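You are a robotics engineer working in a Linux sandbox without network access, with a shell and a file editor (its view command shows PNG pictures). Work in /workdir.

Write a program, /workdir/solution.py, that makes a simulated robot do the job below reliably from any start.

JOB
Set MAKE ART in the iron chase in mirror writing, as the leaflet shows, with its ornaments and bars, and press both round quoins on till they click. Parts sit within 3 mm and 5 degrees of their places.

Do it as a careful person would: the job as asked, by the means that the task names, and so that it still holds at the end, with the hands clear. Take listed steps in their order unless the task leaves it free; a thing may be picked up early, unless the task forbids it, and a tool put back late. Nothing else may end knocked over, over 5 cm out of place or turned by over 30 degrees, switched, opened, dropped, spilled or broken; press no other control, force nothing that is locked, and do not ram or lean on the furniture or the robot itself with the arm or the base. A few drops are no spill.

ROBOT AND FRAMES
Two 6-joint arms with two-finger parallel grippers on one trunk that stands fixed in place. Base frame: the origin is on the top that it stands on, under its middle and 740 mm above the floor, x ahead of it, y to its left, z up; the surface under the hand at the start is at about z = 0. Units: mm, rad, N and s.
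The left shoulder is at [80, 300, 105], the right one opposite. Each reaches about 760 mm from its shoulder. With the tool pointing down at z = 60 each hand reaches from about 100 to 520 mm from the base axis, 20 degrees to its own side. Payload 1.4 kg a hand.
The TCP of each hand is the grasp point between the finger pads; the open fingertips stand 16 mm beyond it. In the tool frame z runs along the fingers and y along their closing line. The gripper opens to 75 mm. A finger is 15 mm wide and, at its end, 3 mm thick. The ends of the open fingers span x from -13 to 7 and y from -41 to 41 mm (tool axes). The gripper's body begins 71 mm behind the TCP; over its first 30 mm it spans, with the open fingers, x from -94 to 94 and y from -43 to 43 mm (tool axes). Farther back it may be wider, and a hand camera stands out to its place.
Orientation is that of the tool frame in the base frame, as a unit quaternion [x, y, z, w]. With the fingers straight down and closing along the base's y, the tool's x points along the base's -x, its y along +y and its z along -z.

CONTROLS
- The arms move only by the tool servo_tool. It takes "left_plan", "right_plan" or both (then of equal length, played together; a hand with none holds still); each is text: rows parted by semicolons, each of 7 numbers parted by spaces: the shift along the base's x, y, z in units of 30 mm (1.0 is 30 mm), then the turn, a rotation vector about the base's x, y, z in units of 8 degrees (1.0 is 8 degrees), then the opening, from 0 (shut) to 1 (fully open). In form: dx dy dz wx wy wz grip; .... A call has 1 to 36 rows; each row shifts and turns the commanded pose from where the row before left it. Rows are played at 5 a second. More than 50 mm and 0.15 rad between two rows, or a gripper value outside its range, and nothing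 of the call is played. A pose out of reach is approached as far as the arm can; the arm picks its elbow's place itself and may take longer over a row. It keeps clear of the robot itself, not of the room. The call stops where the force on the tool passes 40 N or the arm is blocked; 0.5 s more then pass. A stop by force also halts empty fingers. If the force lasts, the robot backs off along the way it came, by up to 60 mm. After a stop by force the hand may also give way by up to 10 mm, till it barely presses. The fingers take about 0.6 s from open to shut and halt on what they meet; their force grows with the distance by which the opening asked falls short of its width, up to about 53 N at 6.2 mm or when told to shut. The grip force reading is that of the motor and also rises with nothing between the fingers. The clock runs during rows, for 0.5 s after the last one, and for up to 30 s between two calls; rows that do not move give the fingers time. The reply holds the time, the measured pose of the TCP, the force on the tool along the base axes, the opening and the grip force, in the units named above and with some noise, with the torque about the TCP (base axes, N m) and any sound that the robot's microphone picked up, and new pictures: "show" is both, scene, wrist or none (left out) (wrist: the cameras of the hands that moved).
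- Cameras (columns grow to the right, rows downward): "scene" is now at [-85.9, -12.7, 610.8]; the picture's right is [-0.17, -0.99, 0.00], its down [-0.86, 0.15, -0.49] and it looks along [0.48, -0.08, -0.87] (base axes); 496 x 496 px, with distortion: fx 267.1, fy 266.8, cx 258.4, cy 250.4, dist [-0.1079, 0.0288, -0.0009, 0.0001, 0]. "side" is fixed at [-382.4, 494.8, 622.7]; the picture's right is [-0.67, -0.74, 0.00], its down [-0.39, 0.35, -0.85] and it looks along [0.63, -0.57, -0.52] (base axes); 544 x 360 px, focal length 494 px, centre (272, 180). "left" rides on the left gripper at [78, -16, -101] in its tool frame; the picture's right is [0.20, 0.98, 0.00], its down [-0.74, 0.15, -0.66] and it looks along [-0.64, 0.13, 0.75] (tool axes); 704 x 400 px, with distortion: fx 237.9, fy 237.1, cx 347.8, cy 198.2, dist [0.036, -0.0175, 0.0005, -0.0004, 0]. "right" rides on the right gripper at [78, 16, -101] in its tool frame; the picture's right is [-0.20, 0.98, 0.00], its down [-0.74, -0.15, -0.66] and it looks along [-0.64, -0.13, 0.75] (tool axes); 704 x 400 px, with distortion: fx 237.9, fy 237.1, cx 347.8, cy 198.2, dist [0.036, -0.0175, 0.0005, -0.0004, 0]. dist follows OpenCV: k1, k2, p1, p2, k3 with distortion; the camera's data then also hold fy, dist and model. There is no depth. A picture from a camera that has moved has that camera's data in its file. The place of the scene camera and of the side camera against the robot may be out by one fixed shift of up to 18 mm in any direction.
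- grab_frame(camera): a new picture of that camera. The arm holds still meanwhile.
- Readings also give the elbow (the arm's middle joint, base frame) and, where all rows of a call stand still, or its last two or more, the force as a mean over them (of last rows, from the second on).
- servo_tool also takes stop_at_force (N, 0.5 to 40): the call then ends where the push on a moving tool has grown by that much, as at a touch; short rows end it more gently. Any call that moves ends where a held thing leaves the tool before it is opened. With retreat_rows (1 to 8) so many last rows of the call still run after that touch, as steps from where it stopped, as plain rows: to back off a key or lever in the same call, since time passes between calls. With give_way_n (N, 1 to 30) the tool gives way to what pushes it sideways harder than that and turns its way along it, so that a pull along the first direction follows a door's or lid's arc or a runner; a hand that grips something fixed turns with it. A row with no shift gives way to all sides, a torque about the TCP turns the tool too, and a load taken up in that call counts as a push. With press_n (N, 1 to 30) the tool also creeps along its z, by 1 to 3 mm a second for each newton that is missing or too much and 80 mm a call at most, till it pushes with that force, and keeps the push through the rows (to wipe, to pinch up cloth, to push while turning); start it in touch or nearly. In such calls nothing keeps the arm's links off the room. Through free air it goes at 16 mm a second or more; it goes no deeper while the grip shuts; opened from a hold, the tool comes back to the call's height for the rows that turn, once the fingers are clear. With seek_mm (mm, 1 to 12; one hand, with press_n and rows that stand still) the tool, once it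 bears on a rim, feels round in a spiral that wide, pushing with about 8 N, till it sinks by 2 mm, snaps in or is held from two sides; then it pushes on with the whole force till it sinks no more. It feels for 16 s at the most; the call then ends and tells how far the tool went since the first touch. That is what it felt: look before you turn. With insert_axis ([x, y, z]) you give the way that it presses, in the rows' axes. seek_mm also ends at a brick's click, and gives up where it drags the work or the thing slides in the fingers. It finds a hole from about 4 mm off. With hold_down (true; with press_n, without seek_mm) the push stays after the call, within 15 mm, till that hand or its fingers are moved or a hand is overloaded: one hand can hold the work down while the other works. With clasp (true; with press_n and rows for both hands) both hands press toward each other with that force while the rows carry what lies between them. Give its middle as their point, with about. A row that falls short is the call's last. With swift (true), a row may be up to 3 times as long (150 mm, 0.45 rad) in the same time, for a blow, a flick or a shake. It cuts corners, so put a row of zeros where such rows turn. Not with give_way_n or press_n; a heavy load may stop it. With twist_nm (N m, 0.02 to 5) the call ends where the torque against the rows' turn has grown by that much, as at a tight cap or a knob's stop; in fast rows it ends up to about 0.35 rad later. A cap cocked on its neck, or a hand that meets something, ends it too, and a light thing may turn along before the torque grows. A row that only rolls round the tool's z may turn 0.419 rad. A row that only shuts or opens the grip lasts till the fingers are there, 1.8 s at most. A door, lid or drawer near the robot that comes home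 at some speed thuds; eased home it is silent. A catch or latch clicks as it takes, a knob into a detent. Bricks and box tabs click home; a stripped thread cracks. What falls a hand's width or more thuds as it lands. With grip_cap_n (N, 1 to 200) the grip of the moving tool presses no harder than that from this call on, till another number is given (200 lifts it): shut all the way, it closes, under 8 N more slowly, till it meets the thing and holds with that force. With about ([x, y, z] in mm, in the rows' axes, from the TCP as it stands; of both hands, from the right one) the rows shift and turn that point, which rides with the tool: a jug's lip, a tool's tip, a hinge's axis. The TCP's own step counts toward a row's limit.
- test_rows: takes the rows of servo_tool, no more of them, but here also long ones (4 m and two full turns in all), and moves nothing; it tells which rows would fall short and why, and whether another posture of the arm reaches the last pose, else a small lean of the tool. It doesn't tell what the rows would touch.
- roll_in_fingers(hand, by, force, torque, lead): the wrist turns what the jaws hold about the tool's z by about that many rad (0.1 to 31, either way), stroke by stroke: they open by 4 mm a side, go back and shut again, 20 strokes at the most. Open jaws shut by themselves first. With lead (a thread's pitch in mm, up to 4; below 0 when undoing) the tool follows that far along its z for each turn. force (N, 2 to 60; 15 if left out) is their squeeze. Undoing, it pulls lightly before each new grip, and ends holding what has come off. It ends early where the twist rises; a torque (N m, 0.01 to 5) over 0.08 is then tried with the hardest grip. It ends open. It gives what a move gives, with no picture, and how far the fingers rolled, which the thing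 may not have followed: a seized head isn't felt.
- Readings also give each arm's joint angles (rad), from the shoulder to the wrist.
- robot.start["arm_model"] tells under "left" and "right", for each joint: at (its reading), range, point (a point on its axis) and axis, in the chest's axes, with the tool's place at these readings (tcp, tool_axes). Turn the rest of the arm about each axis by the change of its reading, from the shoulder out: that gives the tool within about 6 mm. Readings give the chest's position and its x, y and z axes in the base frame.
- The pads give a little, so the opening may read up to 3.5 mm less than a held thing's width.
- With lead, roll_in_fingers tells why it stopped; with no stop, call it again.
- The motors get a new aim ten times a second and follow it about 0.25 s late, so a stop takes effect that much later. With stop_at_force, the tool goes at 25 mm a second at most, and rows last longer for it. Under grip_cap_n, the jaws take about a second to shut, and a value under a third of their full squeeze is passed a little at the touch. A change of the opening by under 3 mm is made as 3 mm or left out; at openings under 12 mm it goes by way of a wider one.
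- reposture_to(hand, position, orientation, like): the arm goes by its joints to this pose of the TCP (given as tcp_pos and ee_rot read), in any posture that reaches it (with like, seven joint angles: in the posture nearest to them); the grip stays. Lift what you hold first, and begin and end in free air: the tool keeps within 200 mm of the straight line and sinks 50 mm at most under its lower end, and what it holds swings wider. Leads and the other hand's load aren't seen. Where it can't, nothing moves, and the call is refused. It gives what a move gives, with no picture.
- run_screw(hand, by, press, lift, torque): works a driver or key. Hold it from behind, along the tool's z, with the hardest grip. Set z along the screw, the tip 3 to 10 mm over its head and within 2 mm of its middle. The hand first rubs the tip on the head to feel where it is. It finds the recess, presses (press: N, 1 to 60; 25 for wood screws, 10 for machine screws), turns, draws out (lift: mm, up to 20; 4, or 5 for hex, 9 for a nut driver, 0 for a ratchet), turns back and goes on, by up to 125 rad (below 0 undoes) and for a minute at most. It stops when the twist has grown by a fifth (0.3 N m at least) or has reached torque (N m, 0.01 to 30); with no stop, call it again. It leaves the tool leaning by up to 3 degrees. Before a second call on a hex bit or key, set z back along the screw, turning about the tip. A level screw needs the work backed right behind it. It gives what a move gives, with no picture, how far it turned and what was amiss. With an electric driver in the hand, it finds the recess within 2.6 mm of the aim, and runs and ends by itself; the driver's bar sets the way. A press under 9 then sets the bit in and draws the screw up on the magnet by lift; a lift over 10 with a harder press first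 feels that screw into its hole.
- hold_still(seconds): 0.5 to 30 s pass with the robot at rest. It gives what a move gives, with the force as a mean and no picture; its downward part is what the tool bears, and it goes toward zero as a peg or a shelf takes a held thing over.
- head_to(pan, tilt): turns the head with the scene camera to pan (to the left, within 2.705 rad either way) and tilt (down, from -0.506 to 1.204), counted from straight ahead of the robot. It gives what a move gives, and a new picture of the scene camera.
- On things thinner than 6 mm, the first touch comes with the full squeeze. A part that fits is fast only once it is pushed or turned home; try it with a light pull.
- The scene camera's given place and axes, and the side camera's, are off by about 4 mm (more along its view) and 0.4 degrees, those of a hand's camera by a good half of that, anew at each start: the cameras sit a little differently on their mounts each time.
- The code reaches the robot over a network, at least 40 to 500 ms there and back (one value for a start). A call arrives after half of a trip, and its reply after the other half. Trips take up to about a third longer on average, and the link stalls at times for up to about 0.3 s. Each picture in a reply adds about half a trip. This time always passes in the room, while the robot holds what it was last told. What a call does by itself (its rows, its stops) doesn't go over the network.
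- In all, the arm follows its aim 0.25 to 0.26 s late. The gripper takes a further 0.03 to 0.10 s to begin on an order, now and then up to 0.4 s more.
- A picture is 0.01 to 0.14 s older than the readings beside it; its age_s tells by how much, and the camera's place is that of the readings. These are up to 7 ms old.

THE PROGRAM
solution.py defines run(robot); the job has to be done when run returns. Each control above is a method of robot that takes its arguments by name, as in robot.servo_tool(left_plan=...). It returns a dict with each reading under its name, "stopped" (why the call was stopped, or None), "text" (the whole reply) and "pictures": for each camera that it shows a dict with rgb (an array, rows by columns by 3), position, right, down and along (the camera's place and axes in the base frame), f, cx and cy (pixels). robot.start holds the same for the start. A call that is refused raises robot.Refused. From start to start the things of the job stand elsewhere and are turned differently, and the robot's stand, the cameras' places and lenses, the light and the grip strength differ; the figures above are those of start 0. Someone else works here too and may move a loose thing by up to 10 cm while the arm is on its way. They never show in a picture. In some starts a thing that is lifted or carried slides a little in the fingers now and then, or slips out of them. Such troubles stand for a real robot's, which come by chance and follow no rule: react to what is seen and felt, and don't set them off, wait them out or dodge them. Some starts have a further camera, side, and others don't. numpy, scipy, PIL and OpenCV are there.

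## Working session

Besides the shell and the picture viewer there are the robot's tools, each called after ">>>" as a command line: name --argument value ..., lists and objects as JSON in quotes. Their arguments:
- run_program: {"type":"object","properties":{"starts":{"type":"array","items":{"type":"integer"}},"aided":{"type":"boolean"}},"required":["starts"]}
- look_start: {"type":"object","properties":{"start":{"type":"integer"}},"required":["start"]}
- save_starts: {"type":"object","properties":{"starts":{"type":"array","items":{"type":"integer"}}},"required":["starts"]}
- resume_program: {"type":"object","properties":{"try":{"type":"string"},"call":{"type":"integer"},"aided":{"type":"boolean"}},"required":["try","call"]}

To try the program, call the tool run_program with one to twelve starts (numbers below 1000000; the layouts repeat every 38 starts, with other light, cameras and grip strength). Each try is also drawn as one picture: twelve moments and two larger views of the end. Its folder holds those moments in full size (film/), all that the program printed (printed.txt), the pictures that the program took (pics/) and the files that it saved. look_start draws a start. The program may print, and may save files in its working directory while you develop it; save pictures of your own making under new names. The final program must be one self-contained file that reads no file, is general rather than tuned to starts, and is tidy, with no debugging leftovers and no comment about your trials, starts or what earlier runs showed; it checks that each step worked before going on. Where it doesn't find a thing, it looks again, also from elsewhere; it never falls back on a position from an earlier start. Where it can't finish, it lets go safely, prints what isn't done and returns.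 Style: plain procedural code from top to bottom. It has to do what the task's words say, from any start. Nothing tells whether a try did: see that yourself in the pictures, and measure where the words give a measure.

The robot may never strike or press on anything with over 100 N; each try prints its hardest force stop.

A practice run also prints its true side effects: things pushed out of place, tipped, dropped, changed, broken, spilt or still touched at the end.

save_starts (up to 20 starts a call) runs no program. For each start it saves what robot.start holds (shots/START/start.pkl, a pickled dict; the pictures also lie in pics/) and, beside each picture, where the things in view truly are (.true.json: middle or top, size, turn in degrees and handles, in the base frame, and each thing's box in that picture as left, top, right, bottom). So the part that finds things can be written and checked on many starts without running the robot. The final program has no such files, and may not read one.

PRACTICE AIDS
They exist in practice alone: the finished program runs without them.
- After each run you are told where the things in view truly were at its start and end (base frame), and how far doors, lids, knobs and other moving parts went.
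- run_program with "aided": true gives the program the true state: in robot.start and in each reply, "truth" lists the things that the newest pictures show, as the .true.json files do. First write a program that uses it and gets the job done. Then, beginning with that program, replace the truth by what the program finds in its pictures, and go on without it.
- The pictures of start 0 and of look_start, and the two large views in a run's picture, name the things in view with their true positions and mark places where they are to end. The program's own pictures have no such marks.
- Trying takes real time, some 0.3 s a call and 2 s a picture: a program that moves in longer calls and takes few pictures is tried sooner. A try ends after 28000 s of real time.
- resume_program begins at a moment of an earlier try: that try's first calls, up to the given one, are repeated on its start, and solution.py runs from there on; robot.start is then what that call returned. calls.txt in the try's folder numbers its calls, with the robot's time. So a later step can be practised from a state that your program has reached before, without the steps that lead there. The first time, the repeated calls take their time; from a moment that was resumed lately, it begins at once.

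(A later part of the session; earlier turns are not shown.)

```bash
cd /workdir; cat src/90_run.py src/85_work.py; cat dev/lib.py dev/u7.py dev/hooks.py
```

```text
# ---------------------------------------------------------------- the job

def get_bearings(job):
    """Folds the arms in, finds the leaflet and the chase, and learns the arms' errors."""
    if job.furniture: return  #D
    if not find_leaflet(job, [scene_view(job, job.robot.start)]):
        for arm in job.arms.values():
            glide(job, arm, folded(arm, arm.q[0]), 20)
        survey(job, find_leaflet)
    for arm in job.arms.values():
        park(job, arm)
        find_mount(job, arm)
    views = survey(job, lambda job, views: find_chase(job, views) and find_leaflet(job, views))
    sights = [(view, job.chase) for view in views]
    for hand in sorted(HANDS, key=lambda hand: -np.linalg.norm(BASE[hand] - job.chase[:3, 3])):
        sights += calibrate(job, hand)
    signs = [pin_signs(view, chase) for view, chase in sights]
    trace('say', job, 'pins', np.array(signs), 'belief', job.belief[:12] * 1e3, job.belief[12:])  #D
    if sum(signs) < 0:
        job.belief[CHASE] += (0, 0, np.pi)
        job.chase = job.chase @ flat(0, 0, np.pi)
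    for view in views:
        view.pose = camera_pose(view, job.belief)
    find_leaflet(job, views)


def choose(job, number):
    """The part for a place, with the cheapest plan for it that the robot allows."""
    kind = PLACES[number][0]
    for stir in [6.] * 10 + [3.] * 10 + [1.] * 10:
        plans = [(part, plan_for(job, part, seat_of(number))) for part in loose_parts(job, kind)]
        if not any(plan for _, plan in plans):
            break
        part, plan = min(((part, plan) for part, plan in plans if plan), key=lambda pair: pair[1].cost)
        arm, end = use(job, plan.arm.hand), job.chase @ plan.seat if plan.spot is None else plan.spot
        force = 33 if kind == 'quoin' and plan.spot is None else 3
        rise(job, arm)
        if can_work_at(job, arm, part.pose @ plan.grip.pose, 1, stir) and \
                can_work_at(job, arm, end @ plan.grip.pose, force, stir):
            return part, plan
    if not loose_parts(job, kind):
        raise GiveUp('no %s is to be seen' % kind)
    lose(job, loose_parts(job, kind)[0], loose_parts(job, kind)[0].pose, 'found no way to take the %s')


def fetch(job, number):
    """Takes a part to the place with that number, or on the table to where a second grip can."""
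    kind = PLACES[number][0]
    for turn in (0, .9, -.9):
        if not loose_parts(job, kind):
            search_table(job, turn)
    part, plan = choose(job, number)
    trace('say', job, 'PLAN', kind, plan.arm.hand, plan.grip.cost, plan.grip.width, plan.opening, plan.cost, None if plan.spot is None else plan.spot[:2, 3])  #D
    pick(job, part, plan)
    if plan.spot is not None:
        lay_down(job, plan.arm, plan.spot)
    else:
        (set_quoin if kind == 'quoin' else set_in)(job, plan.arm, plan.seat)
        part.place = number


def recover(job):
    """Frees the hand and looks where the trouble was."""
    arm = job.arms[job.hand]
    rise(job, arm)
    if job.chase_lost:
        find_chase_again(job)
    if arm.load is not None:
        part = arm.load
        put_aside(job, arm)
        lose(job, part, part.pose, 'the %s was laid aside and has to be read anew')
    set_opening(job, arm, 75)
    if job.lost_at is not None:
        view, job.lost_at = look_at(job, arm, job.lost_at), None
        if view is not None:
            note_parts(job, view)


def check_form(job):
    """Looks at the locked form from several sides. A part that is off its place counts as not done."""
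    arm, seated = job.arms[job.hand], [part for part in job.parts if part.done and part.kind != 'quoin']
    offsets = {part.place: [] for part in seated}
    set_opening(job, arm, 75)
    for x, y, turn in ((-20, 20, -.8), (20, 20, .8), (-40, 0, .8), (40, 0, -.8)):
        view = look_at(job, arm, apply(job.chase, (x, y, 0)), height=95, turn=turn, ahead=.5)
        chase_may_have_moved(job, 3.)
        if view is not None and see_chase(job, view):
            for part in seated:
                there = see_seated(job, view, part, 1.5)
                if there is not None:
                    offsets[part.place].append(np.hstack(offset_of(part)) if there else np.full(3, np.inf))
                part.seat = seat_of(part.place)
    for part in seated:
        if len(offsets[part.place]) > 1:
            x, y, skew = np.percentile(np.abs(offsets[part.place]), 50, axis=0, method='lower')
            trace('say', job, 'check', part.kind, len(offsets[part.place]), np.array([x, y, np.degrees(skew)]))  #D
            part.done = np.hypot(x, y) < 2.7 and skew < .08


def open_places(job):
    filled = [part.place for part in job.parts if part.done]
    return [number for number in range(len(PLACES)) if number not in filled]


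def next_step(job):
    """Works on the first open place in the leaflet's order."""
    number = open_places(job)[0]
    trace('state', job, number, PLACES[number][0])  #D
    part = next((part for part in job.parts if part.place == number), None)
    if part is None:
        fetch(job, number)
    elif part.kind == 'quoin':
        press_quoin(job, part)
    else:
        tighten(job, part)


def set_form(job):
    """Fills the places and checks the form; after a setback it looks anew and goes on."""
    setbacks, shaken = 0, False
    for _ in range(10 * len(PLACES)):
        try:
            (recover if shaken else next_step)(job)
            shaken = False
            if not open_places(job):
                check_form(job)
                setbacks += 8
        except (Setback, job.robot.Refused) as trouble:
            print('Trying again:', trouble)
            trace('say', job, 'SETBACK', trouble)  #D
            setbacks, shaken = setbacks + 1, True
        if not open_places(job):
            return
        if setbacks > 24:
            break
    raise GiveUp('too many setbacks')


def stand_back(job):
    """Lays down what is still held, and takes the hands away."""
    for arm in sorted(job.arms.values(), key=lambda arm: arm.hand != job.hand):
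        for step in (put_aside, park) if arm.load is not None else (park,):
            try:
                step(job, arm)
            except (Setback, GiveUp, job.robot.Refused) as trouble:
                print('While clearing the hands:', trouble)
                if arm.load is not None:
                    glide(job, arm, raised(tool_pose(job, arm), -lowest(tool_pose(job, arm), balls_of(arm))))
                    let_go(job, arm, arm.load.width + 10)


def new_job(robot):
    return Record(robot=robot, arms={hand: new_arm(hand, robot.start) for hand in HANDS}, hand='left',
                  belief=np.zeros(21), doubt=np.diag(FIRST_DOUBT ** 2), chase=np.eye(4), parts=[], furniture=[],
                  tins=[], bare=np.zeros(GROUND.shape[:2], bool), lost_at=None, lost_kinds=set(), chase_lost=False,
                  clicked=False)


def run(robot):
    robot = Spy(robot)  #D
    job = new_job(robot)
    job = resumed(job)  #D
    try:
        get_bearings(job)
        set_form(job)
    except (GiveUp, robot.Refused) as trouble:
        print('Stopped:', trouble)
    trace('state', job, 'end')  #D
    stand_back(job)
    for number in open_places(job):
        print('Not done: the %s of place %d' % (PLACES[number][0], number + 1))
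    if not open_places(job):
        print('The form is set and both quoins have clicked.')
    trace('end', job)  #D
# ---------------------------------------------------------------- picking, placing and pushing

def seat_of(number):
    return flat(*PLACES[number][1:], FLOOR)


def go_over(job, arm, goal, height=HOVER):
    rise(job, arm)
    if not travel(job, arm, raised(goal, height)):
        arm.troubles.append(ik(arm.hand, goal))
        raise Setback('the %s hand did not get through' % arm.hand)


def let_go(job, arm, opening):
    """Opens the fingers, which also ends a push, and lifts the hand off."""
    part, arm.load = arm.load, None
    part.held = False
    set_opening(job, arm, opening)
    rise(job, arm, 38)


def pick(job, part, plan):
    """Grips a part, lifts it and measures how it sits between the fingers."""
    arm, grip = use(job, plan.arm.hand), plan.grip
    arm.troubles.append(ik(arm.hand, part.pose @ grip.pose))
    rise(job, arm)
    set_opening(job, arm, plan.opening)
    go_over(job, arm, part.pose @ grip.pose)
    for within in (4., 2., 2.):
        before = part.pose
        view = look(job, arm)
        if not see_loose(job, view, part, within):
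            lose(job, part, before)
        if part.pose[:3, 2] @ before[:3, 2] < 0:
            raise Setback('the %s lies the other way round' % part.kind)
        if part.kind == 'quoin':
            part.pose = part.pose @ flat(0, 0, yaw_of(inv(part.pose) @ before))
        goal = part.pose @ grip.pose
        if miss(job, arm, goal)[0] < 8:
            break
        settle(job, arm, raised(goal, HOVER), 3., 5.)
    if part.kind in GLYPHS and not toppled(part) and not in_chase(job, part.pose[:3, 3]):
        arm.levels.append(part.pose[:3, 3])
    note_parts(job, view, part)
    if room_on_way_down(goal, balls_of(arm), obstacles(job, arm, goal[:3, 3], part)) < -1:
        raise Setback('something lies beside the %s' % part.kind)
    if settle(job, arm, above(arm, goal, 20), 1.5, 4.) or miss(job, arm, goal)[0] < 4:
        settle(job, arm, goal, 1.5)
    if np.abs(miss(job, arm, goal)).max() > 5:
        job.lost_at = part.pose[:3, 3]
        raise Setback('the fingers met something beside the %s' % part.kind)
    off = twist_between(goal, tool_pose(job, arm)) * (1, 0, 1, 0, 1, 0)
    part.in_hand, part.width = inv(nudged(grip.pose, off)), grip.width
    set_opening(job, arm, 0)
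    if abs(arm.opening + 1.5 - grip.width) > 3.5:
        set_opening(job, arm, plan.opening)
        lose(job, part, part.pose, 'the fingers did not close on the %s')
    arm.load, part.held, arm.troubles = part, True, arm.troubles[:-1]
    rise(job, arm)
    see_held(job, look(job, arm), part)


def lay_down(job, arm, spot):
    """Lays what the hand holds on the table."""
    part, spot = arm.load, raised(spot, level_at(job, arm, spot[:3, 3]))
    go_over(job, arm, spot @ inv(part.in_hand))
    view = look(job, arm)
    see_held(job, view, part)
    note_parts(job, view)
    goal = spot @ inv(part.in_hand)
    if clearance([goal], balls_of(arm), obstacles(job, arm)) < 1:
        arm.troubles.append(ik(arm.hand, goal))
        raise Setback('something lies where the %s was to go' % part.kind)
    settle(job, arm, above(arm, goal, 12), 3., 4.)
    creep(job, arm, raised(goal, -5))
    before, part.relayed = part.pose, True
    part.pose = at_rest(part.kind, tool_pose(job, arm) @ part.in_hand)
    let_go(job, arm, part.width + 16)
    if abs(part.pose[2, 2] - before[2, 2]) > .5:
        lose(job, part, part.pose, 'the %s was turned over and has to be read anew')


def put_aside(job, arm):
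    """Lays what the hand holds on the nearest free spot of the table."""
    part, spots = arm.load, free_spots(job, arm.load, lie_of(arm.load))
    if len(spots):
        goals = spots @ inv(part.in_hand)
        costs = strain(job, arm, goals) + np.linalg.norm(goals[:, :3, 3] - tool_pose(job, arm)[:3, 3], axis=1) / 200
        for k in np.argsort(costs)[:min(200, np.isfinite(costs).sum())]:
            if roomy(job, arm, part, goals[k], part.width):
                return lay_down(job, arm, spots[k])
    raise GiveUp('there is no room to lay the %s down' % part.kind)


def aim_at(job, arm, seat):
    """Looks at the chase and at what the hand holds. Gives the tool's pose with the part at that seat."""
    view = look(job, arm)
    keep_chase(job, view)
    see_held(job, view, arm.load)
    return job.chase @ seat @ inv(arm.load.in_hand)


def set_in(job, arm, seat):
    """Lowers a block or bar into the chase short of its seat, and slides it there as far as the fingers allow.
    A bar is not slid lengthwise, as its far end may be high enough to ride onto the wall."""
    part = arm.load
    drop, _ = drop_for(job, arm, part, part.in_hand, part.width, seat)
    go_over(job, arm, job.chase @ drop @ inv(part.in_hand))
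    for _ in range(3):
        settle(job, arm, above(arm, aim_at(job, arm, drop), 25), 3., 4.)
        goal = aim_at(job, arm, drop)
        if settle(job, arm, above(arm, goal, 25), 1., 5.) and settle(job, arm, above(arm, goal, 1), 2., 2.):
            break
        rise(job, arm)
    else:
        arm.troubles.append(ik(arm.hand, goal))
        raise Setback('the %s does not go down into the chase' % part.kind)
    short = (seat - drop)[:3, 3] * (np.arange(3) != LENGTHWISE.get(part.kind))
    balls, boxes = hand_balls(arm.hand, part.width + 3), obstacles(job, arm, goal[:3, 3])
    for way in np.array([(1, 1, 0), (1, 0, 0), (0, 1, 0), (0, 0, 0)]) * (short > 0):
        end = job.chase @ shift(*(way * (short + 2))) @ drop @ inv(part.in_hand)
        if clearance([end], balls, boxes) > .8:
            break
    for over, height in ((4, 1), (2, -3)) if way.any() else ((0, -3),):
        glide(job, arm, job.chase @ shift(*(way * (short + over) + (0, 0, height))) @ drop @ inv(part.in_hand), 4)
    trace('say', job, 'released', way, (inv(job.chase) @ tool_pose(job, arm) @ part.in_hand)[2] - (0, 0, 0, FLOOR))  #D
    part.seat = shift(*(way * short)) @ drop
    let_go(job, arm, part.width + 4)


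def measure(job, part):
    """Measures a part in the chase. One that doesn't lie flat there is looked for anew."""
    arm, good_views = job.arms[job.hand], 0
    set_opening(job, arm, 75)
    for attempt, within in enumerate((2.5, 4., 6., 6.)):
        point = pose_of(job, part)[:3, 3]
        view = look_at(job, arm, point, height=70, turn=attempt - 2) if attempt or arm.parked else look(job, arm)
        if view is not None and see_chase(job, view):
            good_views += 1
            if see_seated(job, view, part, within):
                return
        chase_may_have_moved(job, 3.)
    if good_views:
        lose(job, part, pose_of(job, part))
    job.chase_lost = True
    raise Setback('lost sight of the chase')


def unseat(job, part):
    """Counts a part in the chase as loose again, so that it is picked up anew."""
    part.pose, part.seat, part.place, part.pushes = pose_of(job, part), None, None, []
    raise Setback('the %s is not in its place' % part.kind)


def push(job, part, axis, gap):
    """Pushes a part with the shut fingers along the chase's x (0) or y (1) till it bears.
    Tells whether there was room to try."""
    plan, way = plan_push(job, part, axis, gap), np.eye(3)[axis]
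    if plan is None:
        return False
    arm, pose, back = plan
    behind = shift(*(way * -back)) @ pose
    rise(job, use(job, arm.hand))
    arm.asked = 0.
    arm.troubles.append(ik(arm.hand, job.chase @ behind))
    go_over(job, arm, job.chase @ behind, 26)
    keep_chase(job, look(job, arm))
    if settle(job, arm, above(arm, job.chase @ behind, 17), 1.2, 4.) and settle(job, arm, job.chase @ behind, 2.):
        glide(job, arm, job.chase @ shift(*(way * (gap + 2))) @ pose, 4)
        bear(job, arm, TIP, 2.5 * job.chase[:3, axis])
        glide(job, arm, job.chase @ shift(*(way * (gap - 1 - back))) @ pose)
        part.seat, part.pushes = shift(*(way * gap)) @ part.seat, part.pushes + [axis]
        arm.troubles.pop()
    rise(job, arm, 38)
    chase_may_have_moved(job, 1.)
    return True


def offset_of(part):
    """How far a part is short of its place along the chase's x and y, and how far it is turned."""
    seat = seat_of(part.place)
    skew = wrap(yaw_of(inv(seat) @ part.seat), 2 * np.pi / len(turns_of(part.kind)))
    return seat[:2, 3] - part.seat[:2, 3], 0. if part.kind == 'quoin' else skew


def tighten(job, part):
    """Pushes a part till it lies against its neighbours. A bar is pushed at least once each way, first lengthwise.
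    What little play can't be pushed out is left to the pushes on the parts that follow."""
    for attempt in range(8):
        measure(job, part)
        gaps, skew = offset_of(part)
        trace('say', job, 'gaps', part.kind, gaps, np.degrees(skew))  #D
        play = gaps + abs(skew) * np.abs(part.seat[1::-1, :2]) @ SIZE[part.kind][:2] / 4
        urge = play + 3 * (abs(skew) > .06)
        if part.kind in LENGTHWISE:
            urge += [(axis not in part.pushes) * (30 if axis == LENGTHWISE[part.kind] else 3) for axis in (0, 1)]
        axes = [axis for axis in np.argsort(-urge) if urge[axis] > min(1.1 + .3 * attempt, 2.2) and attempt < 7]
        if not any(push(job, part, axis, max(0., gaps[axis])) for axis in axes):
            break
    if play.max() > 6 or gaps.min() < -3 or abs(skew) > .15:
        unseat(job, part)
    part.seat, part.done = seat_of(part.place) if play.max() < 2.2 else part.seat, True


import pickle,time,glob,sys,json,os
exec(''.join(open(f).read() for f in sorted(glob.glob('/workdir/src/*.py'))))
np.set_printoptions(suppress=True,linewidth=220,precision=2)
def trace(*a): pass
def pic(run,k): return sorted([f for f in glob.glob(f'/workdir/runs/{run}/pics/*.png') if not os.path.basename(f).startswith('000_')],key=lambda f:int(os.path.basename(f).split('_')[0]))[k-1-int(open(f'/workdir/runs/{run}/npics.txt').read())]
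def load_view(run,rec):
    f=pic(run,rec['call'])
    rgb=cv2.imread(f)[:,:,::-1].astype(np.float32)
    return Record(pose=rec['cam'],K=rec['K'],dist=rec['dist'],rgb=rgb,free=np.ones(rgb.shape[:2],np.uint8))
def draw(view,items,s=2):
    im=cv2.resize(view.rgb[:,:,::-1].astype(np.uint8),None,fx=s,fy=s,interpolation=cv2.INTER_CUBIC)
    for kind,pose in items:
        T=inv(view.pose)@pose;E=edges_of(kind,inv(T)[:3,3])
        for p in pixels(view,apply(T,E[:,:3])): cv2.circle(im,tuple(np.rint((p+.5)*s-.5).astype(int).tolist()),1,(0,255,0),-1)
    return im
def show(run,calls,s=2,out='/workdir/v/a.png',cols=1,crop=None):
    V=pickle.load(open(f'/workdir/runs/{run}/views.pkl','rb'));ims=[]
    for c in calls:
        R=[r for r in V if r['call']==c]
        if R: im=draw(load_view(run,R[-1]),[(r['kind'],r['pose']) for r in R],s)
        else: im=cv2.resize(cv2.imread(pic(run,c)),None,fx=s,fy=s,interpolation=cv2.INTER_CUBIC)
        if crop: im=im[int(crop[1]*s):int(crop[3]*s),int(crop[0]*s):int(crop[2]*s)]
        ims.append(cv2.putText(np.ascontiguousarray(im),str(c),(5,22),0,.7,(0,0,255),2))
    H=max(i.shape[0] for i in ims);W=max(i.shape[1] for i in ims)
    ims=[cv2.copyMakeBorder(i,0,H-i.shape[0],0,W-i.shape[1],0) for i in ims]
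    while len(ims)%cols: ims.append(ims[0]*0)
    cv2.imwrite(out,np.vstack([np.hstack(ims[i:i+cols]) for i in range(0,len(ims),cols)]))
exec(open('/workdir/dev/c1.py').read())
files=sorted(glob.glob('runs/04[2-6]_*/top_*.pkl'))[int(sys.argv[1])::2]
ok=bad=miss=0
for f in files:
    kind,pose,view,jv,truth=pickle.load(open(f,'rb'))
    job=Record(**jv); job.lost_kinds={kind,'quoin'}
    if hasattr(view,'colours'): del view.colours
    for p in job.parts: p.flipped=False
    job.parts=[p for p in job.parts if p.kind!='quoin' and np.linalg.norm(p.pose[:2,3]-pose[:2,3])>5]
    old=list(job.parts); t0=time.time()
    note_parts(job,view)
    new=[p for p in job.parts if not any(p is o for o in old) and p.kind in (kind,'quoin')]
    out=[]
    for p in new:
        m=middle_of(p.kind,p.pose)
        T=[t for t in truth if NAMES.get(t['name'])==p.kind]
        t=min(T,key=lambda t:np.linalg.norm(t['centre'][:2]-m[:2]),default=None)
        if t is None: out.append('%s?'%p.kind); continue
        good=abs(np.cos(np.radians(t['tilt']))-p.pose[2,2])<.5 and np.linalg.norm(t['centre'][:2]-m[:2])<30
        ok+=good;bad+=not good
        if not good: out.append('%s up %.1f true tilt %s d %.0f slant %.2f'%(p.kind,p.pose[2,2],t['tilt'],np.linalg.norm(t['centre'][:2]-m[:2]),np.linalg.norm(view.pose[:3,3]-m)/view.pose[2,3]))
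    if not any(np.linalg.norm(middle_of(p.kind,p.pose)[:2]-middle_of(kind,pose)[:2])<30 for p in new): miss+=1; out.append('MISS %s %.0f'%(kind,pose[2,2]))
    if out: print(f,out,'%.1fs'%(time.time()-t0),flush=True)
print(len(files),'ok',ok,'bad',bad,'miss',miss)

import pickle, time
np.set_printoptions(suppress=True, linewidth=220, precision=2)
DEV = Record(truths=[], data=[], log=open('trace.txt', 'w'), calls=0, pics=0, views=[], last=None, truth=None, t0=time.time(), t=0)
def say(*a):
    print('[%d %.0fs]' % (DEV.calls, DEV.t), *[round(x, 2) if isinstance(x, float) else x for x in a], file=DEV.log); DEV.log.flush()
class Spy:
    def __init__(self, robot): self.r = robot; self.start = robot.start; self.Refused = robot.Refused
    def __getattr__(self, name):
        def call(**k):
            reply = getattr(self.r, name)(**k); DEV.calls += 1; DEV.t = reply.get('t', DEV.t); DEV.last = reply
            DEV.pics += len(reply.get('pictures') or {})
            if reply.get('truth'): DEV.truth = reply['truth']; DEV.truths.append((DEV.calls, DEV.pics, reply['truth']))
            extra = [l for l in reply['text'].split('\n') if not l.startswith(('t:', 'taken', 'stops so far', 'left_', 'right_', 'chest', 'head pan', 'left joints allow', 'right joints allow'))]
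            if extra: say('TEXT', name, extra)
            return reply
        return call
def trace(what, job, *a):
    if what == 'send':
        arm, r = a; h = arm.hand
        DEV.data.append((h, arm.q, arm.aim, r.get(h + '_mean force'), r[h + '_wrist_force'], r[h + '_ft_torque'], DEV.calls))
        say('  send', h, tool_pose(job, arm)[:3, 3], 'lag', (1e3 * (arm.aim - arm.q)).round(0), 'F', r.get(h + '_mean force'), 'open', r[h + '_opening'], r[h + '_grip_force'])
    elif what == 'settle': say(' settle', *a[1:])
    elif what == 'travel': say(' travel', a[0].hand, a[1], a[2], len(a[3]))
    elif what == 'look':
        a[1].call = DEV.pics; say(' look #%d' % DEV.pics, a[0].hand if a[0] else 'scene')
    elif what == 'fit':
        view, kind, fit, doubt = a
        say(' fit', kind, 'share', fit.share, fit.count, 'd', fit.twist * [1, 1, 1, 1e3, 1e3, 1e3], 'sd', np.sqrt(np.diag(fit.doubt)) * [1, 1, 1, 1e3, 1e3, 1e3], 'at', fit.pose[:3, 3], np.degrees(yaw_of(fit.pose)))
        DEV.views.append(dict(call=view.call, kind=kind, K=view.K, dist=view.dist, cam=view.pose, pose=fit.pose, share=fit.share, hand=view.arm.hand if view.arm else 'scene'))
    elif what == 'state':
        pickle.dump({k: v for k, v in vars(job).items() if k != 'robot'}, open('state_%04d.pkl' % DEV.calls, 'wb')); say('STATE', *a)
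        pickle.dump(DEV.truths, open('truths.pkl', 'wb'))
        pickle.dump(DEV.views, open('views.pkl', 'wb')); open('npics.txt', 'w').write(str(DEV.pics)); pickle.dump(DEV.data, open('data.pkl', 'wb'))
    elif what == 'end':
        if DEV.truth: judge(job)
        open('npics.txt', 'w').write(str(DEV.pics)); pickle.dump(DEV.truths, open('truths.pkl', 'wb'))
    else: say(*a)
def judge(job):
    T = job.robot.head_to(pan=0., tilt=1.1)['truth']
    C = next((true_pose(t) for t in T if t['name'] == 'iron chase'), None)
    if C is None: return say('JUDGE no chase')
    C = flat(*C[:2, 3], yaw_of(C) + np.pi * (abs(wrap(yaw_of(C) - yaw_of(job.chase))) > 1.5))
    worst, out = 0, []
    for k, place in enumerate(PLACES):
        c = [(np.linalg.norm((inv(C) @ true_pose(t))[:2, 3] - place[1:3]), i) for i, t in enumerate(T) if NAMES.get(t['name']) == place[0]]
        if not c: out.append(place[0] + ' unseen'); continue
        d, i = min(c); t = T[i]; P = inv(C) @ true_pose(t)
        yaw = 0 if place[0] == 'quoin' else np.degrees(wrap(yaw_of(P) - place[3], np.pi if place[0] in HALF_TURN_ALIKE else 2 * np.pi))
        worst = max(worst, d)
        if d > 2.3 or abs(yaw) > 3 or t['tilt'] or t['foot_top_z'][0] != 5: out.append('%s %s yaw %.0f tilt %s z %s' % (place[0], P[:2, 3] - place[1:3], yaw, t['tilt'], t['foot_top_z']))
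    say('JUDGE worst', worst, out)
NAMES = {'letter %s block' % k.lower(): k for k in 'MAKERT'}
NAMES.update({'diamond ornament block': 'diamond', 'tree ornament block': 'tree', 'long spacing bar': 'long bar', 'side bar': 'side bar', 'round quoin': 'quoin'})
def true_pose(t): return flat(t['centre'][0], t['centre'][1], np.radians(t['yaw']))
def load_job(robot, path, more=0):
    job = new_job(robot); vars(job).update(pickle.load(open(path, 'rb'))); DEV.calls = int(path[-8:-4]) + more
    return job
```

```bash
cd /workdir; cat src/60_look.py; sed -n 20,40p src/50_move.py; ls runs | tail -30; ls runs/047_start27 | head -30; grep -n "lie \|SETBACK\|STATE" runs/047_start27/trace.txt | cut -c1-170 | head -90
```

```text
# ---------------------------------------------------------------- looking, and learning the arms' errors from it
# job.belief holds the offsets of both arms' joints, the error of the scene camera's pose, and x, y and turn of
# the chase; job.doubt is its covariance. Each look at the chase improves both.

SCENE, CHASE = slice(12, 18), slice(18, 21)
FIRST_DOUBT = np.r_[[.04, .015, .015, .04, .04, .04] * 2, [8, 8, 8, .006, .006, .006], [15, 15, .08]]
SLOP = spread_of(.6, .6, .6, .004, .004, .003)


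def camera_pose(view, belief):
    if view.arm is None:
        return frame(rot(belief[SCENE][3:]) @ view.told[:3, :3], view.told[:3, 3] + belief[SCENE][:3])
    return fk(view.arm.hand, view.joints + belief[view.arm.slots]) @ view.arm.mount


def look(job, arm):
    reply = send(job, arm, [], still=1, show='wrist')
    view = view_of(reply['pictures'][arm.hand])
    view.arm, view.joints = arm, arm.q + arm.play
    view.pose = camera_pose(view, job.belief)
    mask_gripper(view, arm.mount, arm.opening + (0 if arm.load is None else 2))
    trace('look', job, arm, view, reply)  #D
    return view


def scene_view(job, reply):
    view = view_of(reply['pictures']['scene'])
    view.arm, view.told = None, view.pose
    view.pose = camera_pose(view, job.belief)
    trace('look', job, None, view, reply)  #D
    return view


def find_mount(job, arm):
    """Measures where the hand's camera sits, from the fingers in its picture."""
    for opening in (75, 55, 65):
        set_opening(job, arm, opening)
        view = view_of(job.robot.grab_frame(camera=arm.hand)['pictures'][arm.hand])
        edges = finger_edges(arm.opening)
        fit = fit_edges(view, inv(arm.mount), spread_of(2.5, 2, 2.5, .002, .002, .002), lambda pose: edges)
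        if fit.share > .7:
            arm.mount = inv(fit.pose)
            return
    raise GiveUp('the %s camera does not show its fingers' % arm.hand)


def belief_slopes(job, view, pose_for):
    """How the pose of a thing, as this camera sees it, changes with the belief."""
    seen = inv(camera_pose(view, job.belief)) @ pose_for(job.belief)
    steps = np.diag(FIRST_DOUBT * 1e-3)
    return np.stack([twist_between(seen, inv(camera_pose(view, job.belief + s)) @ pose_for(job.belief + s)) / s.sum()
                     for s in steps], 1)


def covers_for(job, view, pose, without=None):
    """The parts that may hide a thing at that pose, as boxes in its frame."""
    covers = []
    for part in job.parts:
        if part is not without and (not part.held or view.arm is not None and part is view.arm.load):
            at = view.pose @ inv(view.arm.mount) @ part.in_hand if part.held else pose_of(job, part)
            if np.linalg.norm(at[:2, 3] - pose[:2, 3]) < 200:
                into, low, high = part_box(part.kind, inv(pose) @ at)
                covers.append((into, low - (.3, .3, 0), high + (.3, .3, 1.5)))
    return covers


def see_chase(job, view):
    """Measures the chase in a picture and learns from it. Tells whether it was there."""
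    slopes = belief_slopes(job, view, lambda belief: flat(*belief[CHASE]))
    doubt = slopes @ job.doubt @ slopes.T + SLOP
    guess = flat(*job.belief[CHASE])
    fit = fit_thing(view, 'chase', guess, doubt, covers_for(job, view, job.chase))
    trace('fit', job, view, 'chase', fit, doubt)  #D
    if fit.share < (.55 if view.arm is None else .7) or fit.count < 35:
        return False
    gain = job.doubt @ slopes.T @ np.linalg.inv(doubt)
    job.belief = job.belief + gain @ fit.twist
    job.doubt = job.doubt - gain @ (doubt - fit.doubt) @ gain.T
    seen = inv(view.pose) @ fit.pose
    view.pose = camera_pose(view, job.belief)
    job.chase = view.pose @ seen
    return True


def chase_may_have_moved(job, by):
    job.doubt[CHASE, CHASE] += spread_of(by, by, by / 120)


def keep_chase(job, view):
    """Measures the chase in a picture that has to show it."""
    if not see_chase(job, view):
        chase_may_have_moved(job, 6.)
        if not see_chase(job, view):
            job.chase_lost = True
            raise Setback('lost sight of the chase')


def reads_right(view, kind, pose):
    """Whether a block's face shows its own glyph the right way up, and no other glyph or turn fits it better."""
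    if kind not in GLYPHS:
        return True
    half = SIZE[kind][0] / 2 - 1
    grid = np.stack(np.meshgrid(np.arange(-half, half + .1), np.arange(-20., 21), 22., indexing='ij'), -1)[:, :, 0]
    relief, seen = colour_at(view, apply(pose, grid), 'relief', 'seen')
    shown = seen > .99
    if shown.mean() < .55:
        return True
    likeness = {}
    for other in GLYPHS:
        for quarters in range(4):
            glyph = sample(SOFT_GLYPHS[other], ((grid @ rot([0, 0, quarters * np.pi / 2]))[..., :2] + 30) * 5)
            likeness[other, quarters] = -np.corrcoef(glyph[shown], relief[shown])[0, 1] if glyph[shown].any() else 0
    trace('say', None, 'reads', kind, likeness[kind, 0], max(likeness.values()))  #D
    return likeness[kind, 0] > max(.55, max(likeness.values()) - .02)


def wrong_end(view, kind, pose):
    """Whether the top or underside that the view shows of a block or quoin looks like the opposite one.
    A block has its glyph on top, and a quoin has its bore below."""
    eye, (x, y, z) = apply(inv(pose), view.pose[:3, 3]), SIZE[kind]
    from_above, steps = eye[2] > 0, np.linspace(-.35, .35, 12)
    face = np.stack(np.meshgrid(x * steps, y * steps, z * from_above), -1)[:, :, 0]
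    wood, seen = colour_at(view, apply(pose, face), 'block', 'seen')
    if kind in LENGTHWISE or seen.mean() < .6 or abs(eye[2] - z / 2) - z / 2 < .25 * np.linalg.norm(eye):
        return False
    if kind in GLYPHS:
        trace('say', None, 'wood', wood.sum() / seen.sum())  #D
        return (wood.sum() < .75 * seen.sum()) != from_above
    rings = np.array([circle(0, 0, z * from_above, radius, 16)[:, :3] for radius in (BORE / 2, BORE + 3)])
    inner, outer = np.log(sample(view.rgb, pixels(view, apply(inv(view.pose) @ pose, rings)))[..., 1] + 10)
    trace('say', None, 'bore', np.median(np.abs(inner - outer)))  #D
    return (np.median(np.abs(inner - outer)) > .2) == from_above


def in_chase(job, point):
    return (np.abs(apply(inv(job.chase), point)[:2]) < INNER).all()


def level_at(job, arm, point):
    """How high the chase's floor or the table lies at a point, as this arm reckons. Its reckoning of the table is
    known from the blocks that it has picked."""
    if in_chase(job, point):
        return job.chase[2, 3] + FLOOR
    known = np.array(arm.levels).reshape(-1, 3)
    weights = 1 / (1.5 + (np.linalg.norm(known[:, :2] - point[:2], axis=1) / 80) ** 2)
    return weights @ known[:, 2] / (weights.sum() + .1)


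def see_loose(job, view, part, within):
    """Measures a part that lies loose. Tells how well it fits the picture, from 0 if it wasn't there to 1."""
    guess = at_rest(part.kind, part.pose, level_at(job, view.arm, part.pose[:3, 3]))
    slopes, to_part = belief_slopes(job, view, lambda belief: guess), np.kron(np.eye(2), guess[:3, :3].T)
    covers, fit = covers_for(job, view, guess, part) + chase_boxes(inv(guess) @ job.chase), None
    for upward in (3.5,) if part.kind in GLYPHS else (1.5, 5.):
        if fit is None or fit.share < .8:
            doubt = to_part @ spread_of(within, within, upward, .006, .006, within / 30) @ to_part.T
            other = fit_thing(view, part.kind, guess, slopes @ job.doubt @ slopes.T + doubt, covers,
                              plain=toppled(part))
            trace('fit', job, view, part.kind, other, doubt)  #D
            fit = other if fit is None or other.share > fit.share + .1 else fit
    if fit.share < .55 or fit.count < 20:
        return 0
    if part.kind in GLYPHS and not toppled(part):
        if not reads_right(view, part.kind, fit.pose):
            return 0
    elif not part.flipped and wrong_end(view, part.kind, fit.pose):
        if abs(guess[2, 2]) > .7:
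            return 0
        part.flipped = True
        fit.pose = frame(rot([0, 0, np.pi]) @ fit.pose[:3, :3], apply(fit.pose, (0, 0, SIZE[part.kind][2])))
    part.pose = fit.pose
    return fit.share


def see_seated(job, view, part, within):
    """Measures a part that lies in the chase, which was measured in the same picture. Tells whether it was there,
    or gives None if too little of it could show."""
    guess = job.chase @ part.seat
    covers = covers_for(job, view, guess, part) + chase_boxes(inv(part.seat))[:4]
    upward = 1.5 if part.kind == 'quoin' else .25
    doubt = spread_of(within, within, upward, .003, .003, 1.2 * within / max(SIZE[part.kind]))
    fit = fit_thing(view, part.kind, guess, doubt, covers)
    trace('fit', job, view, part.kind, fit, doubt)  #D
    if fit.share < .5 or fit.count < 15:
        return None if fit.expected < 30 else False
    if not reads_right(view, part.kind, fit.pose):
        return False
    part.seat = levelled(inv(job.chase) @ fit.pose, FLOOR)
    return True


def see_held(job, view, part):
    """Measures how a part sits between the fingers."""
    hand = view.pose @ inv(view.arm.mount)
    to_part = np.kron(np.eye(2), part.in_hand[:3, :3].T)
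    for doubt in (spread_of(1.5, .4, 1.5, .01, .03, .01), spread_of(5, .4, 5, .01, .15, .01)):
        fit = fit_thing(view, part.kind, hand @ part.in_hand, to_part @ doubt @ to_part.T, held=True,
                        plain=toppled(part))
        trace('fit', job, view, part.kind, fit, doubt)  #D
        if fit.share > .55 and fit.count >= 15:
            part.in_hand = inv(hand) @ fit.pose
            return True
    return False


def look_pose(job, arm, point, height=130., turn=0., ahead=.36):
    """A pose from which the hand's camera sees a point well, or None. turn is counted from straight outward;
    ahead is the angle from the way of the fingers at which the camera has the point."""
    outward = np.arctan2(*(point[:2] - BASE[arm.hand][:2])[::-1])
    options = sorted((2.5 * abs(angle - ahead) + 2 * abs(lean) + abs(other) + abs(up) / 60, angle, lean, other, up)
                     for angle in (ahead, .18, .55) for lean in (0, .2, .4, .6, -.25, -.5) for up in (0, 50, -35, 100)
                     for other in (0, -.5, .5, -1, 1, -1.5, 1.5))
    poses = []
    for _, angle, lean, other, up in options:
        pose = tool((0, 0, max(height + up, 60)), 0, lean)
        eye = apply(pose, MOUNT[arm.hand][1])
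        back = eye[0] + eye[2] * np.tan(lean + angle)
        poses.append(flat(*point[:2], outward + turn + other) @ shift(-back, 0, 0) @ pose)
    balls, boxes = hand_balls(arm.hand, 75), obstacles(job, arm, point) + job.tins
    for pose, fits in zip(poses, reachable(job, arm, poses, .06) & (wrist_room(job, arm.hand, poses) > 20)):
        if fits and clearance([pose], balls, boxes) > 15 and clearance([pose], balls, job.furniture) > 26:
            return pose
    return None


def look_at(job, arm, point, **how):
    """Takes the hand to where it sees a point, and looks. Gives None if it can't get there."""
    rise(job, arm)
    pose = look_pose(job, arm, point, **how)
    return look(job, arm) if pose is not None and travel(job, arm, pose) else None


def tool_pose(job, arm):
    return fk(arm.hand, true_joints(job, arm))


def lose(job, part, pose, why='lost sight of the %s'):
    """Forgets a part that may not be where it was thought to be, and notes where to look for it."""
    job.parts = [other for other in job.parts if other is not part]
    job.lost_at = pose[:3, 3] * (1, 1, 0)
    job.lost_kinds.add(part.kind)
    for arm in job.arms.values():
        if arm.load is part:
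            arm.load = None
    raise Setback(why % part.kind)


def rows_for(hand, a, b):
    step = twist_between(fk(hand, a), fk(hand, b))
    return int(max(np.linalg.norm(step[:3]) / 38, np.linalg.norm(step[3:]) / .125)) + 1


def rows_through(arm, commands):
040_start32
041_start2024
041_start2025
041_start2026
041_start2027
041_start2028
041_start2029
041_start2030
041_start2031
041_start2032
041_start2033
041_start2035
042_start2025
043_start2025
044_start11
044_start16
044_start3
044_start30
045_start11
046_start11
046_start22
046_start26
046_start3
046_start35
046_start4
047_start11
047_start22
047_start27
047_start33
047_start9
calls.txt
data.pkl
film
film.png
npics.txt
pics
printed.txt
solution.py
state_0128.pkl
state_0153.pkl
state_0174.pkl
state_0213.pkl
state_0275.pkl
state_0285.pkl
state_0342.pkl
state_0357.pkl
state_0364.pkl
state_0377.pkl
state_0384.pkl
state_0399.pkl
state_0414.pkl
state_0420.pkl
state_0427.pkl
state_0504.pkl
state_0521.pkl
trace.txt
truths.pkl
views.pkl
221:[108 171s] lie quoin (3.141592653589793, 0, 0) 0.5923706 0
224:[108 171s] lie quoin (1.5707963267948966, 0, 0) 1.0 0.79
227:[108 171s] lie quoin (1.5707963267948966, 0, 0) 1.0 0
230:[108 171s] lie quoin (1.5707963267948966, 0, 0) 1.0 0
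233:[108 171s] lie quoin (1.5707963267948966, 0, 0) 1.0 0
236:[108 171s] lie quoin (1.5707963267948966, 0, 0) 1.0 0
239:[108 171s] lie quoin (1.5707963267948966, 0, 0) 1.0 0
242:[108 171s] lie quoin (1.5707963267948966, 0, 0) 1.0 0.71
245:[108 171s] lie quoin (1.5707963267948966, 0, 0) 1.0 0
248:[108 171s] lie quoin (1.5707963267948966, 0, 0) 1.0 0
252:[108 171s] lie quoin (1.5707963267948966, 0, 0) 1.0 0.63
256:[108 171s] lie quoin (1.5707963267948966, 0, 0) 1.0 0.58
259:[108 171s] lie quoin (1.5707963267948966, 0, 0) 1.0 0
262:[108 171s] lie quoin (0, 0, 0) 0.5923706 0
307:[128 213s] lie quoin (3.141592653589793, 0, 0) 0.7914551 0.79
310:[128 213s] lie quoin (1.5707963267948966, 0, 0) 0.83830565 0.56
313:[128 213s] lie quoin (1.5707963267948966, 0, 0) 0.83830565 0
316:[128 213s] lie quoin (1.5707963267948966, 0, 0) 0.83830565 0
319:[128 213s] lie quoin (1.5707963267948966, 0, 0) 0.83830565 0
322:[128 213s] lie quoin (1.5707963267948966, 0, 0) 0.83830565 0
325:[128 213s] lie quoin (1.5707963267948966, 0, 0) 0.83830565 0
328:[128 213s] lie quoin (1.5707963267948966, 0, 0) 0.83830565 0
331:[128 213s] lie quoin (1.5707963267948966, 0, 0) 0.83830565 0
334:[128 213s] lie quoin (1.5707963267948966, 0, 0) 0.83830565 0
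337:[128 213s] lie quoin (1.5707963267948966, 0, 0) 0.83830565 0
340:[128 213s] lie quoin (1.5707963267948966, 0, 0) 0.83830565 0
343:[128 213s] lie quoin (1.5707963267948966, 0, 0) 0.83830565 0
347:[128 213s] lie quoin (0, 0, 0) 0.7914551 0
348:[128 213s] STATE 12 quoin
391:[144 247s] lie quoin (3.141592653589793, 0, 0) 0.925 0
394:[144 247s] lie quoin (1.5707963267948966, 0, 0) 0.925 0
397:[144 247s] lie quoin (1.5707963267948966, 0, 0) 0.925 0
400:[144 247s] lie quoin (1.5707963267948966, 0, 0) 0.925 0
403:[144 247s] lie quoin (1.5707963267948966, 0, 0) 0.925 0
406:[144 247s] lie quoin (1.5707963267948966, 0, 0) 0.925 0
409:[144 247s] lie quoin (1.5707963267948966, 0, 0) 0.925 0
412:[144 247s] lie quoin (1.5707963267948966, 0, 0) 0.925 0
415:[144 247s] lie quoin (1.5707963267948966, 0, 0) 0.925 0
418:[144 247s] lie quoin (1.5707963267948966, 0, 0) 0.925 0
421:[144 247s] lie quoin (1.5707963267948966, 0, 0) 0.925 0
424:[144 247s] lie quoin (1.5707963267948966, 0, 0) 0.925 0
427:[144 247s] lie quoin (1.5707963267948966, 0, 0) 0.925 0
430:[144 247s] lie quoin (0, 0, 0) 0.925 0
441:[150 259s] SETBACK the quoin was turned over and has to be read anew
449:[153 266s] lie quoin (3.141592653589793, 0, 0) 0.6655884 0
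452:[153 266s] lie quoin (1.5707963267948966, 0, 0) 0.989563 0.77
455:[153 266s] lie quoin (1.5707963267948966, 0, 0) 0.989563 0
458:[153 266s] lie quoin (1.5707963267948966, 0, 0) 0.989563 0
461:[153 266s] lie quoin (1.5707963267948966, 0, 0) 0.989563 0
464:[153 266s] lie quoin (1.5707963267948966, 0, 0) 0.989563 0
467:[153 266s] lie quoin (1.5707963267948966, 0, 0) 0.989563 0
469:[153 266s] lie quoin (1.5707963267948966, 0, 0) 0.989563 0.9
472:[153 266s] lie quoin (1.5707963267948966, 0, 0) 0.989563 0
475:[153 266s] lie quoin (1.5707963267948966, 0, 0) 0.989563 0
479:[153 266s] lie quoin (1.5707963267948966, 0, 0) 0.989563 0.68
482:[153 266s] lie quoin (1.5707963267948966, 0, 0) 0.989563 0
485:[153 266s] lie quoin (1.5707963267948966, 0, 0) 0.989563 0
489:[153 266s] lie quoin (0, 0, 0) 0.6655884 0
490:[153 266s] STATE 12 quoin
534:[170 303s] lie quoin (3.141592653589793, 0, 0) 0.82539064 0
537:[170 303s] lie quoin (1.5707963267948966, 0, 0) 0.925 0
540:[170 303s] lie quoin (1.5707963267948966, 0, 0) 0.925 0
543:[170 303s] lie quoin (1.5707963267948966, 0, 0) 0.925 0
546:[170 303s] lie quoin (1.5707963267948966, 0, 0) 0.925 0
549:[170 303s] lie quoin (1.5707963267948966, 0, 0) 0.925 0
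552:[170 303s] lie quoin (1.5707963267948966, 0, 0) 0.925 0
555:[170 303s] lie quoin (1.5707963267948966, 0, 0) 0.925 0
558:[170 303s] lie quoin (1.5707963267948966, 0, 0) 0.925 0
561:[170 303s] lie quoin (1.5707963267948966, 0, 0) 0.925 0
564:[170 303s] lie quoin (1.5707963267948966, 0, 0) 0.925 0
567:[170 303s] lie quoin (1.5707963267948966, 0, 0) 0.925 0
570:[170 303s] lie quoin (1.5707963267948966, 0, 0) 0.925 0
573:[170 303s] lie quoin (0, 0, 0) 0.82539064 0
580:[174 311s] STATE 12 quoin
612:[186 342s] lie quoin (3.141592653589793, 0, 0) 0.8940918 0
615:[186 342s] lie quoin (1.5707963267948966, 0, 0) 0.9234619 0
618:[186 342s] lie quoin (1.5707963267948966, 0, 0) 0.9234619 0
621:[186 342s] lie quoin (1.5707963267948966, 0, 0) 0.9234619 0
624:[186 342s] lie quoin (1.5707963267948966, 0, 0) 0.9234619 0
627:[186 342s] lie quoin (1.5707963267948966, 0, 0) 0.9234619 0
630:[186 342s] lie quoin (1.5707963267948966, 0, 0) 0.9234619 0
633:[186 342s] lie quoin (1.5707963267948966, 0, 0) 0.9234619 0
636:[186 342s] lie quoin (1.5707963267948966, 0, 0) 0.9234619 0
639:[186 342s] lie quoin (1.5707963267948966, 0, 0) 0.9234619 0
642:[186 342s] lie quoin (1.5707963267948966, 0, 0) 0.9234619 0
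645:[186 342s] lie quoin (1.5707963267948966, 0, 0) 0.9234619 0
648:[186 342s] lie quoin (1.5707963267948966, 0, 0) 0.9234619 0
651:[186 342s] lie quoin (0, 0, 0) 0.8940918 0
658:[190 350s] SETBACK the quoin was turned over and has to be read anew
668:[194 360s] lie quoin (3.141592653589793, 0, 0) 0.8168823 0
```

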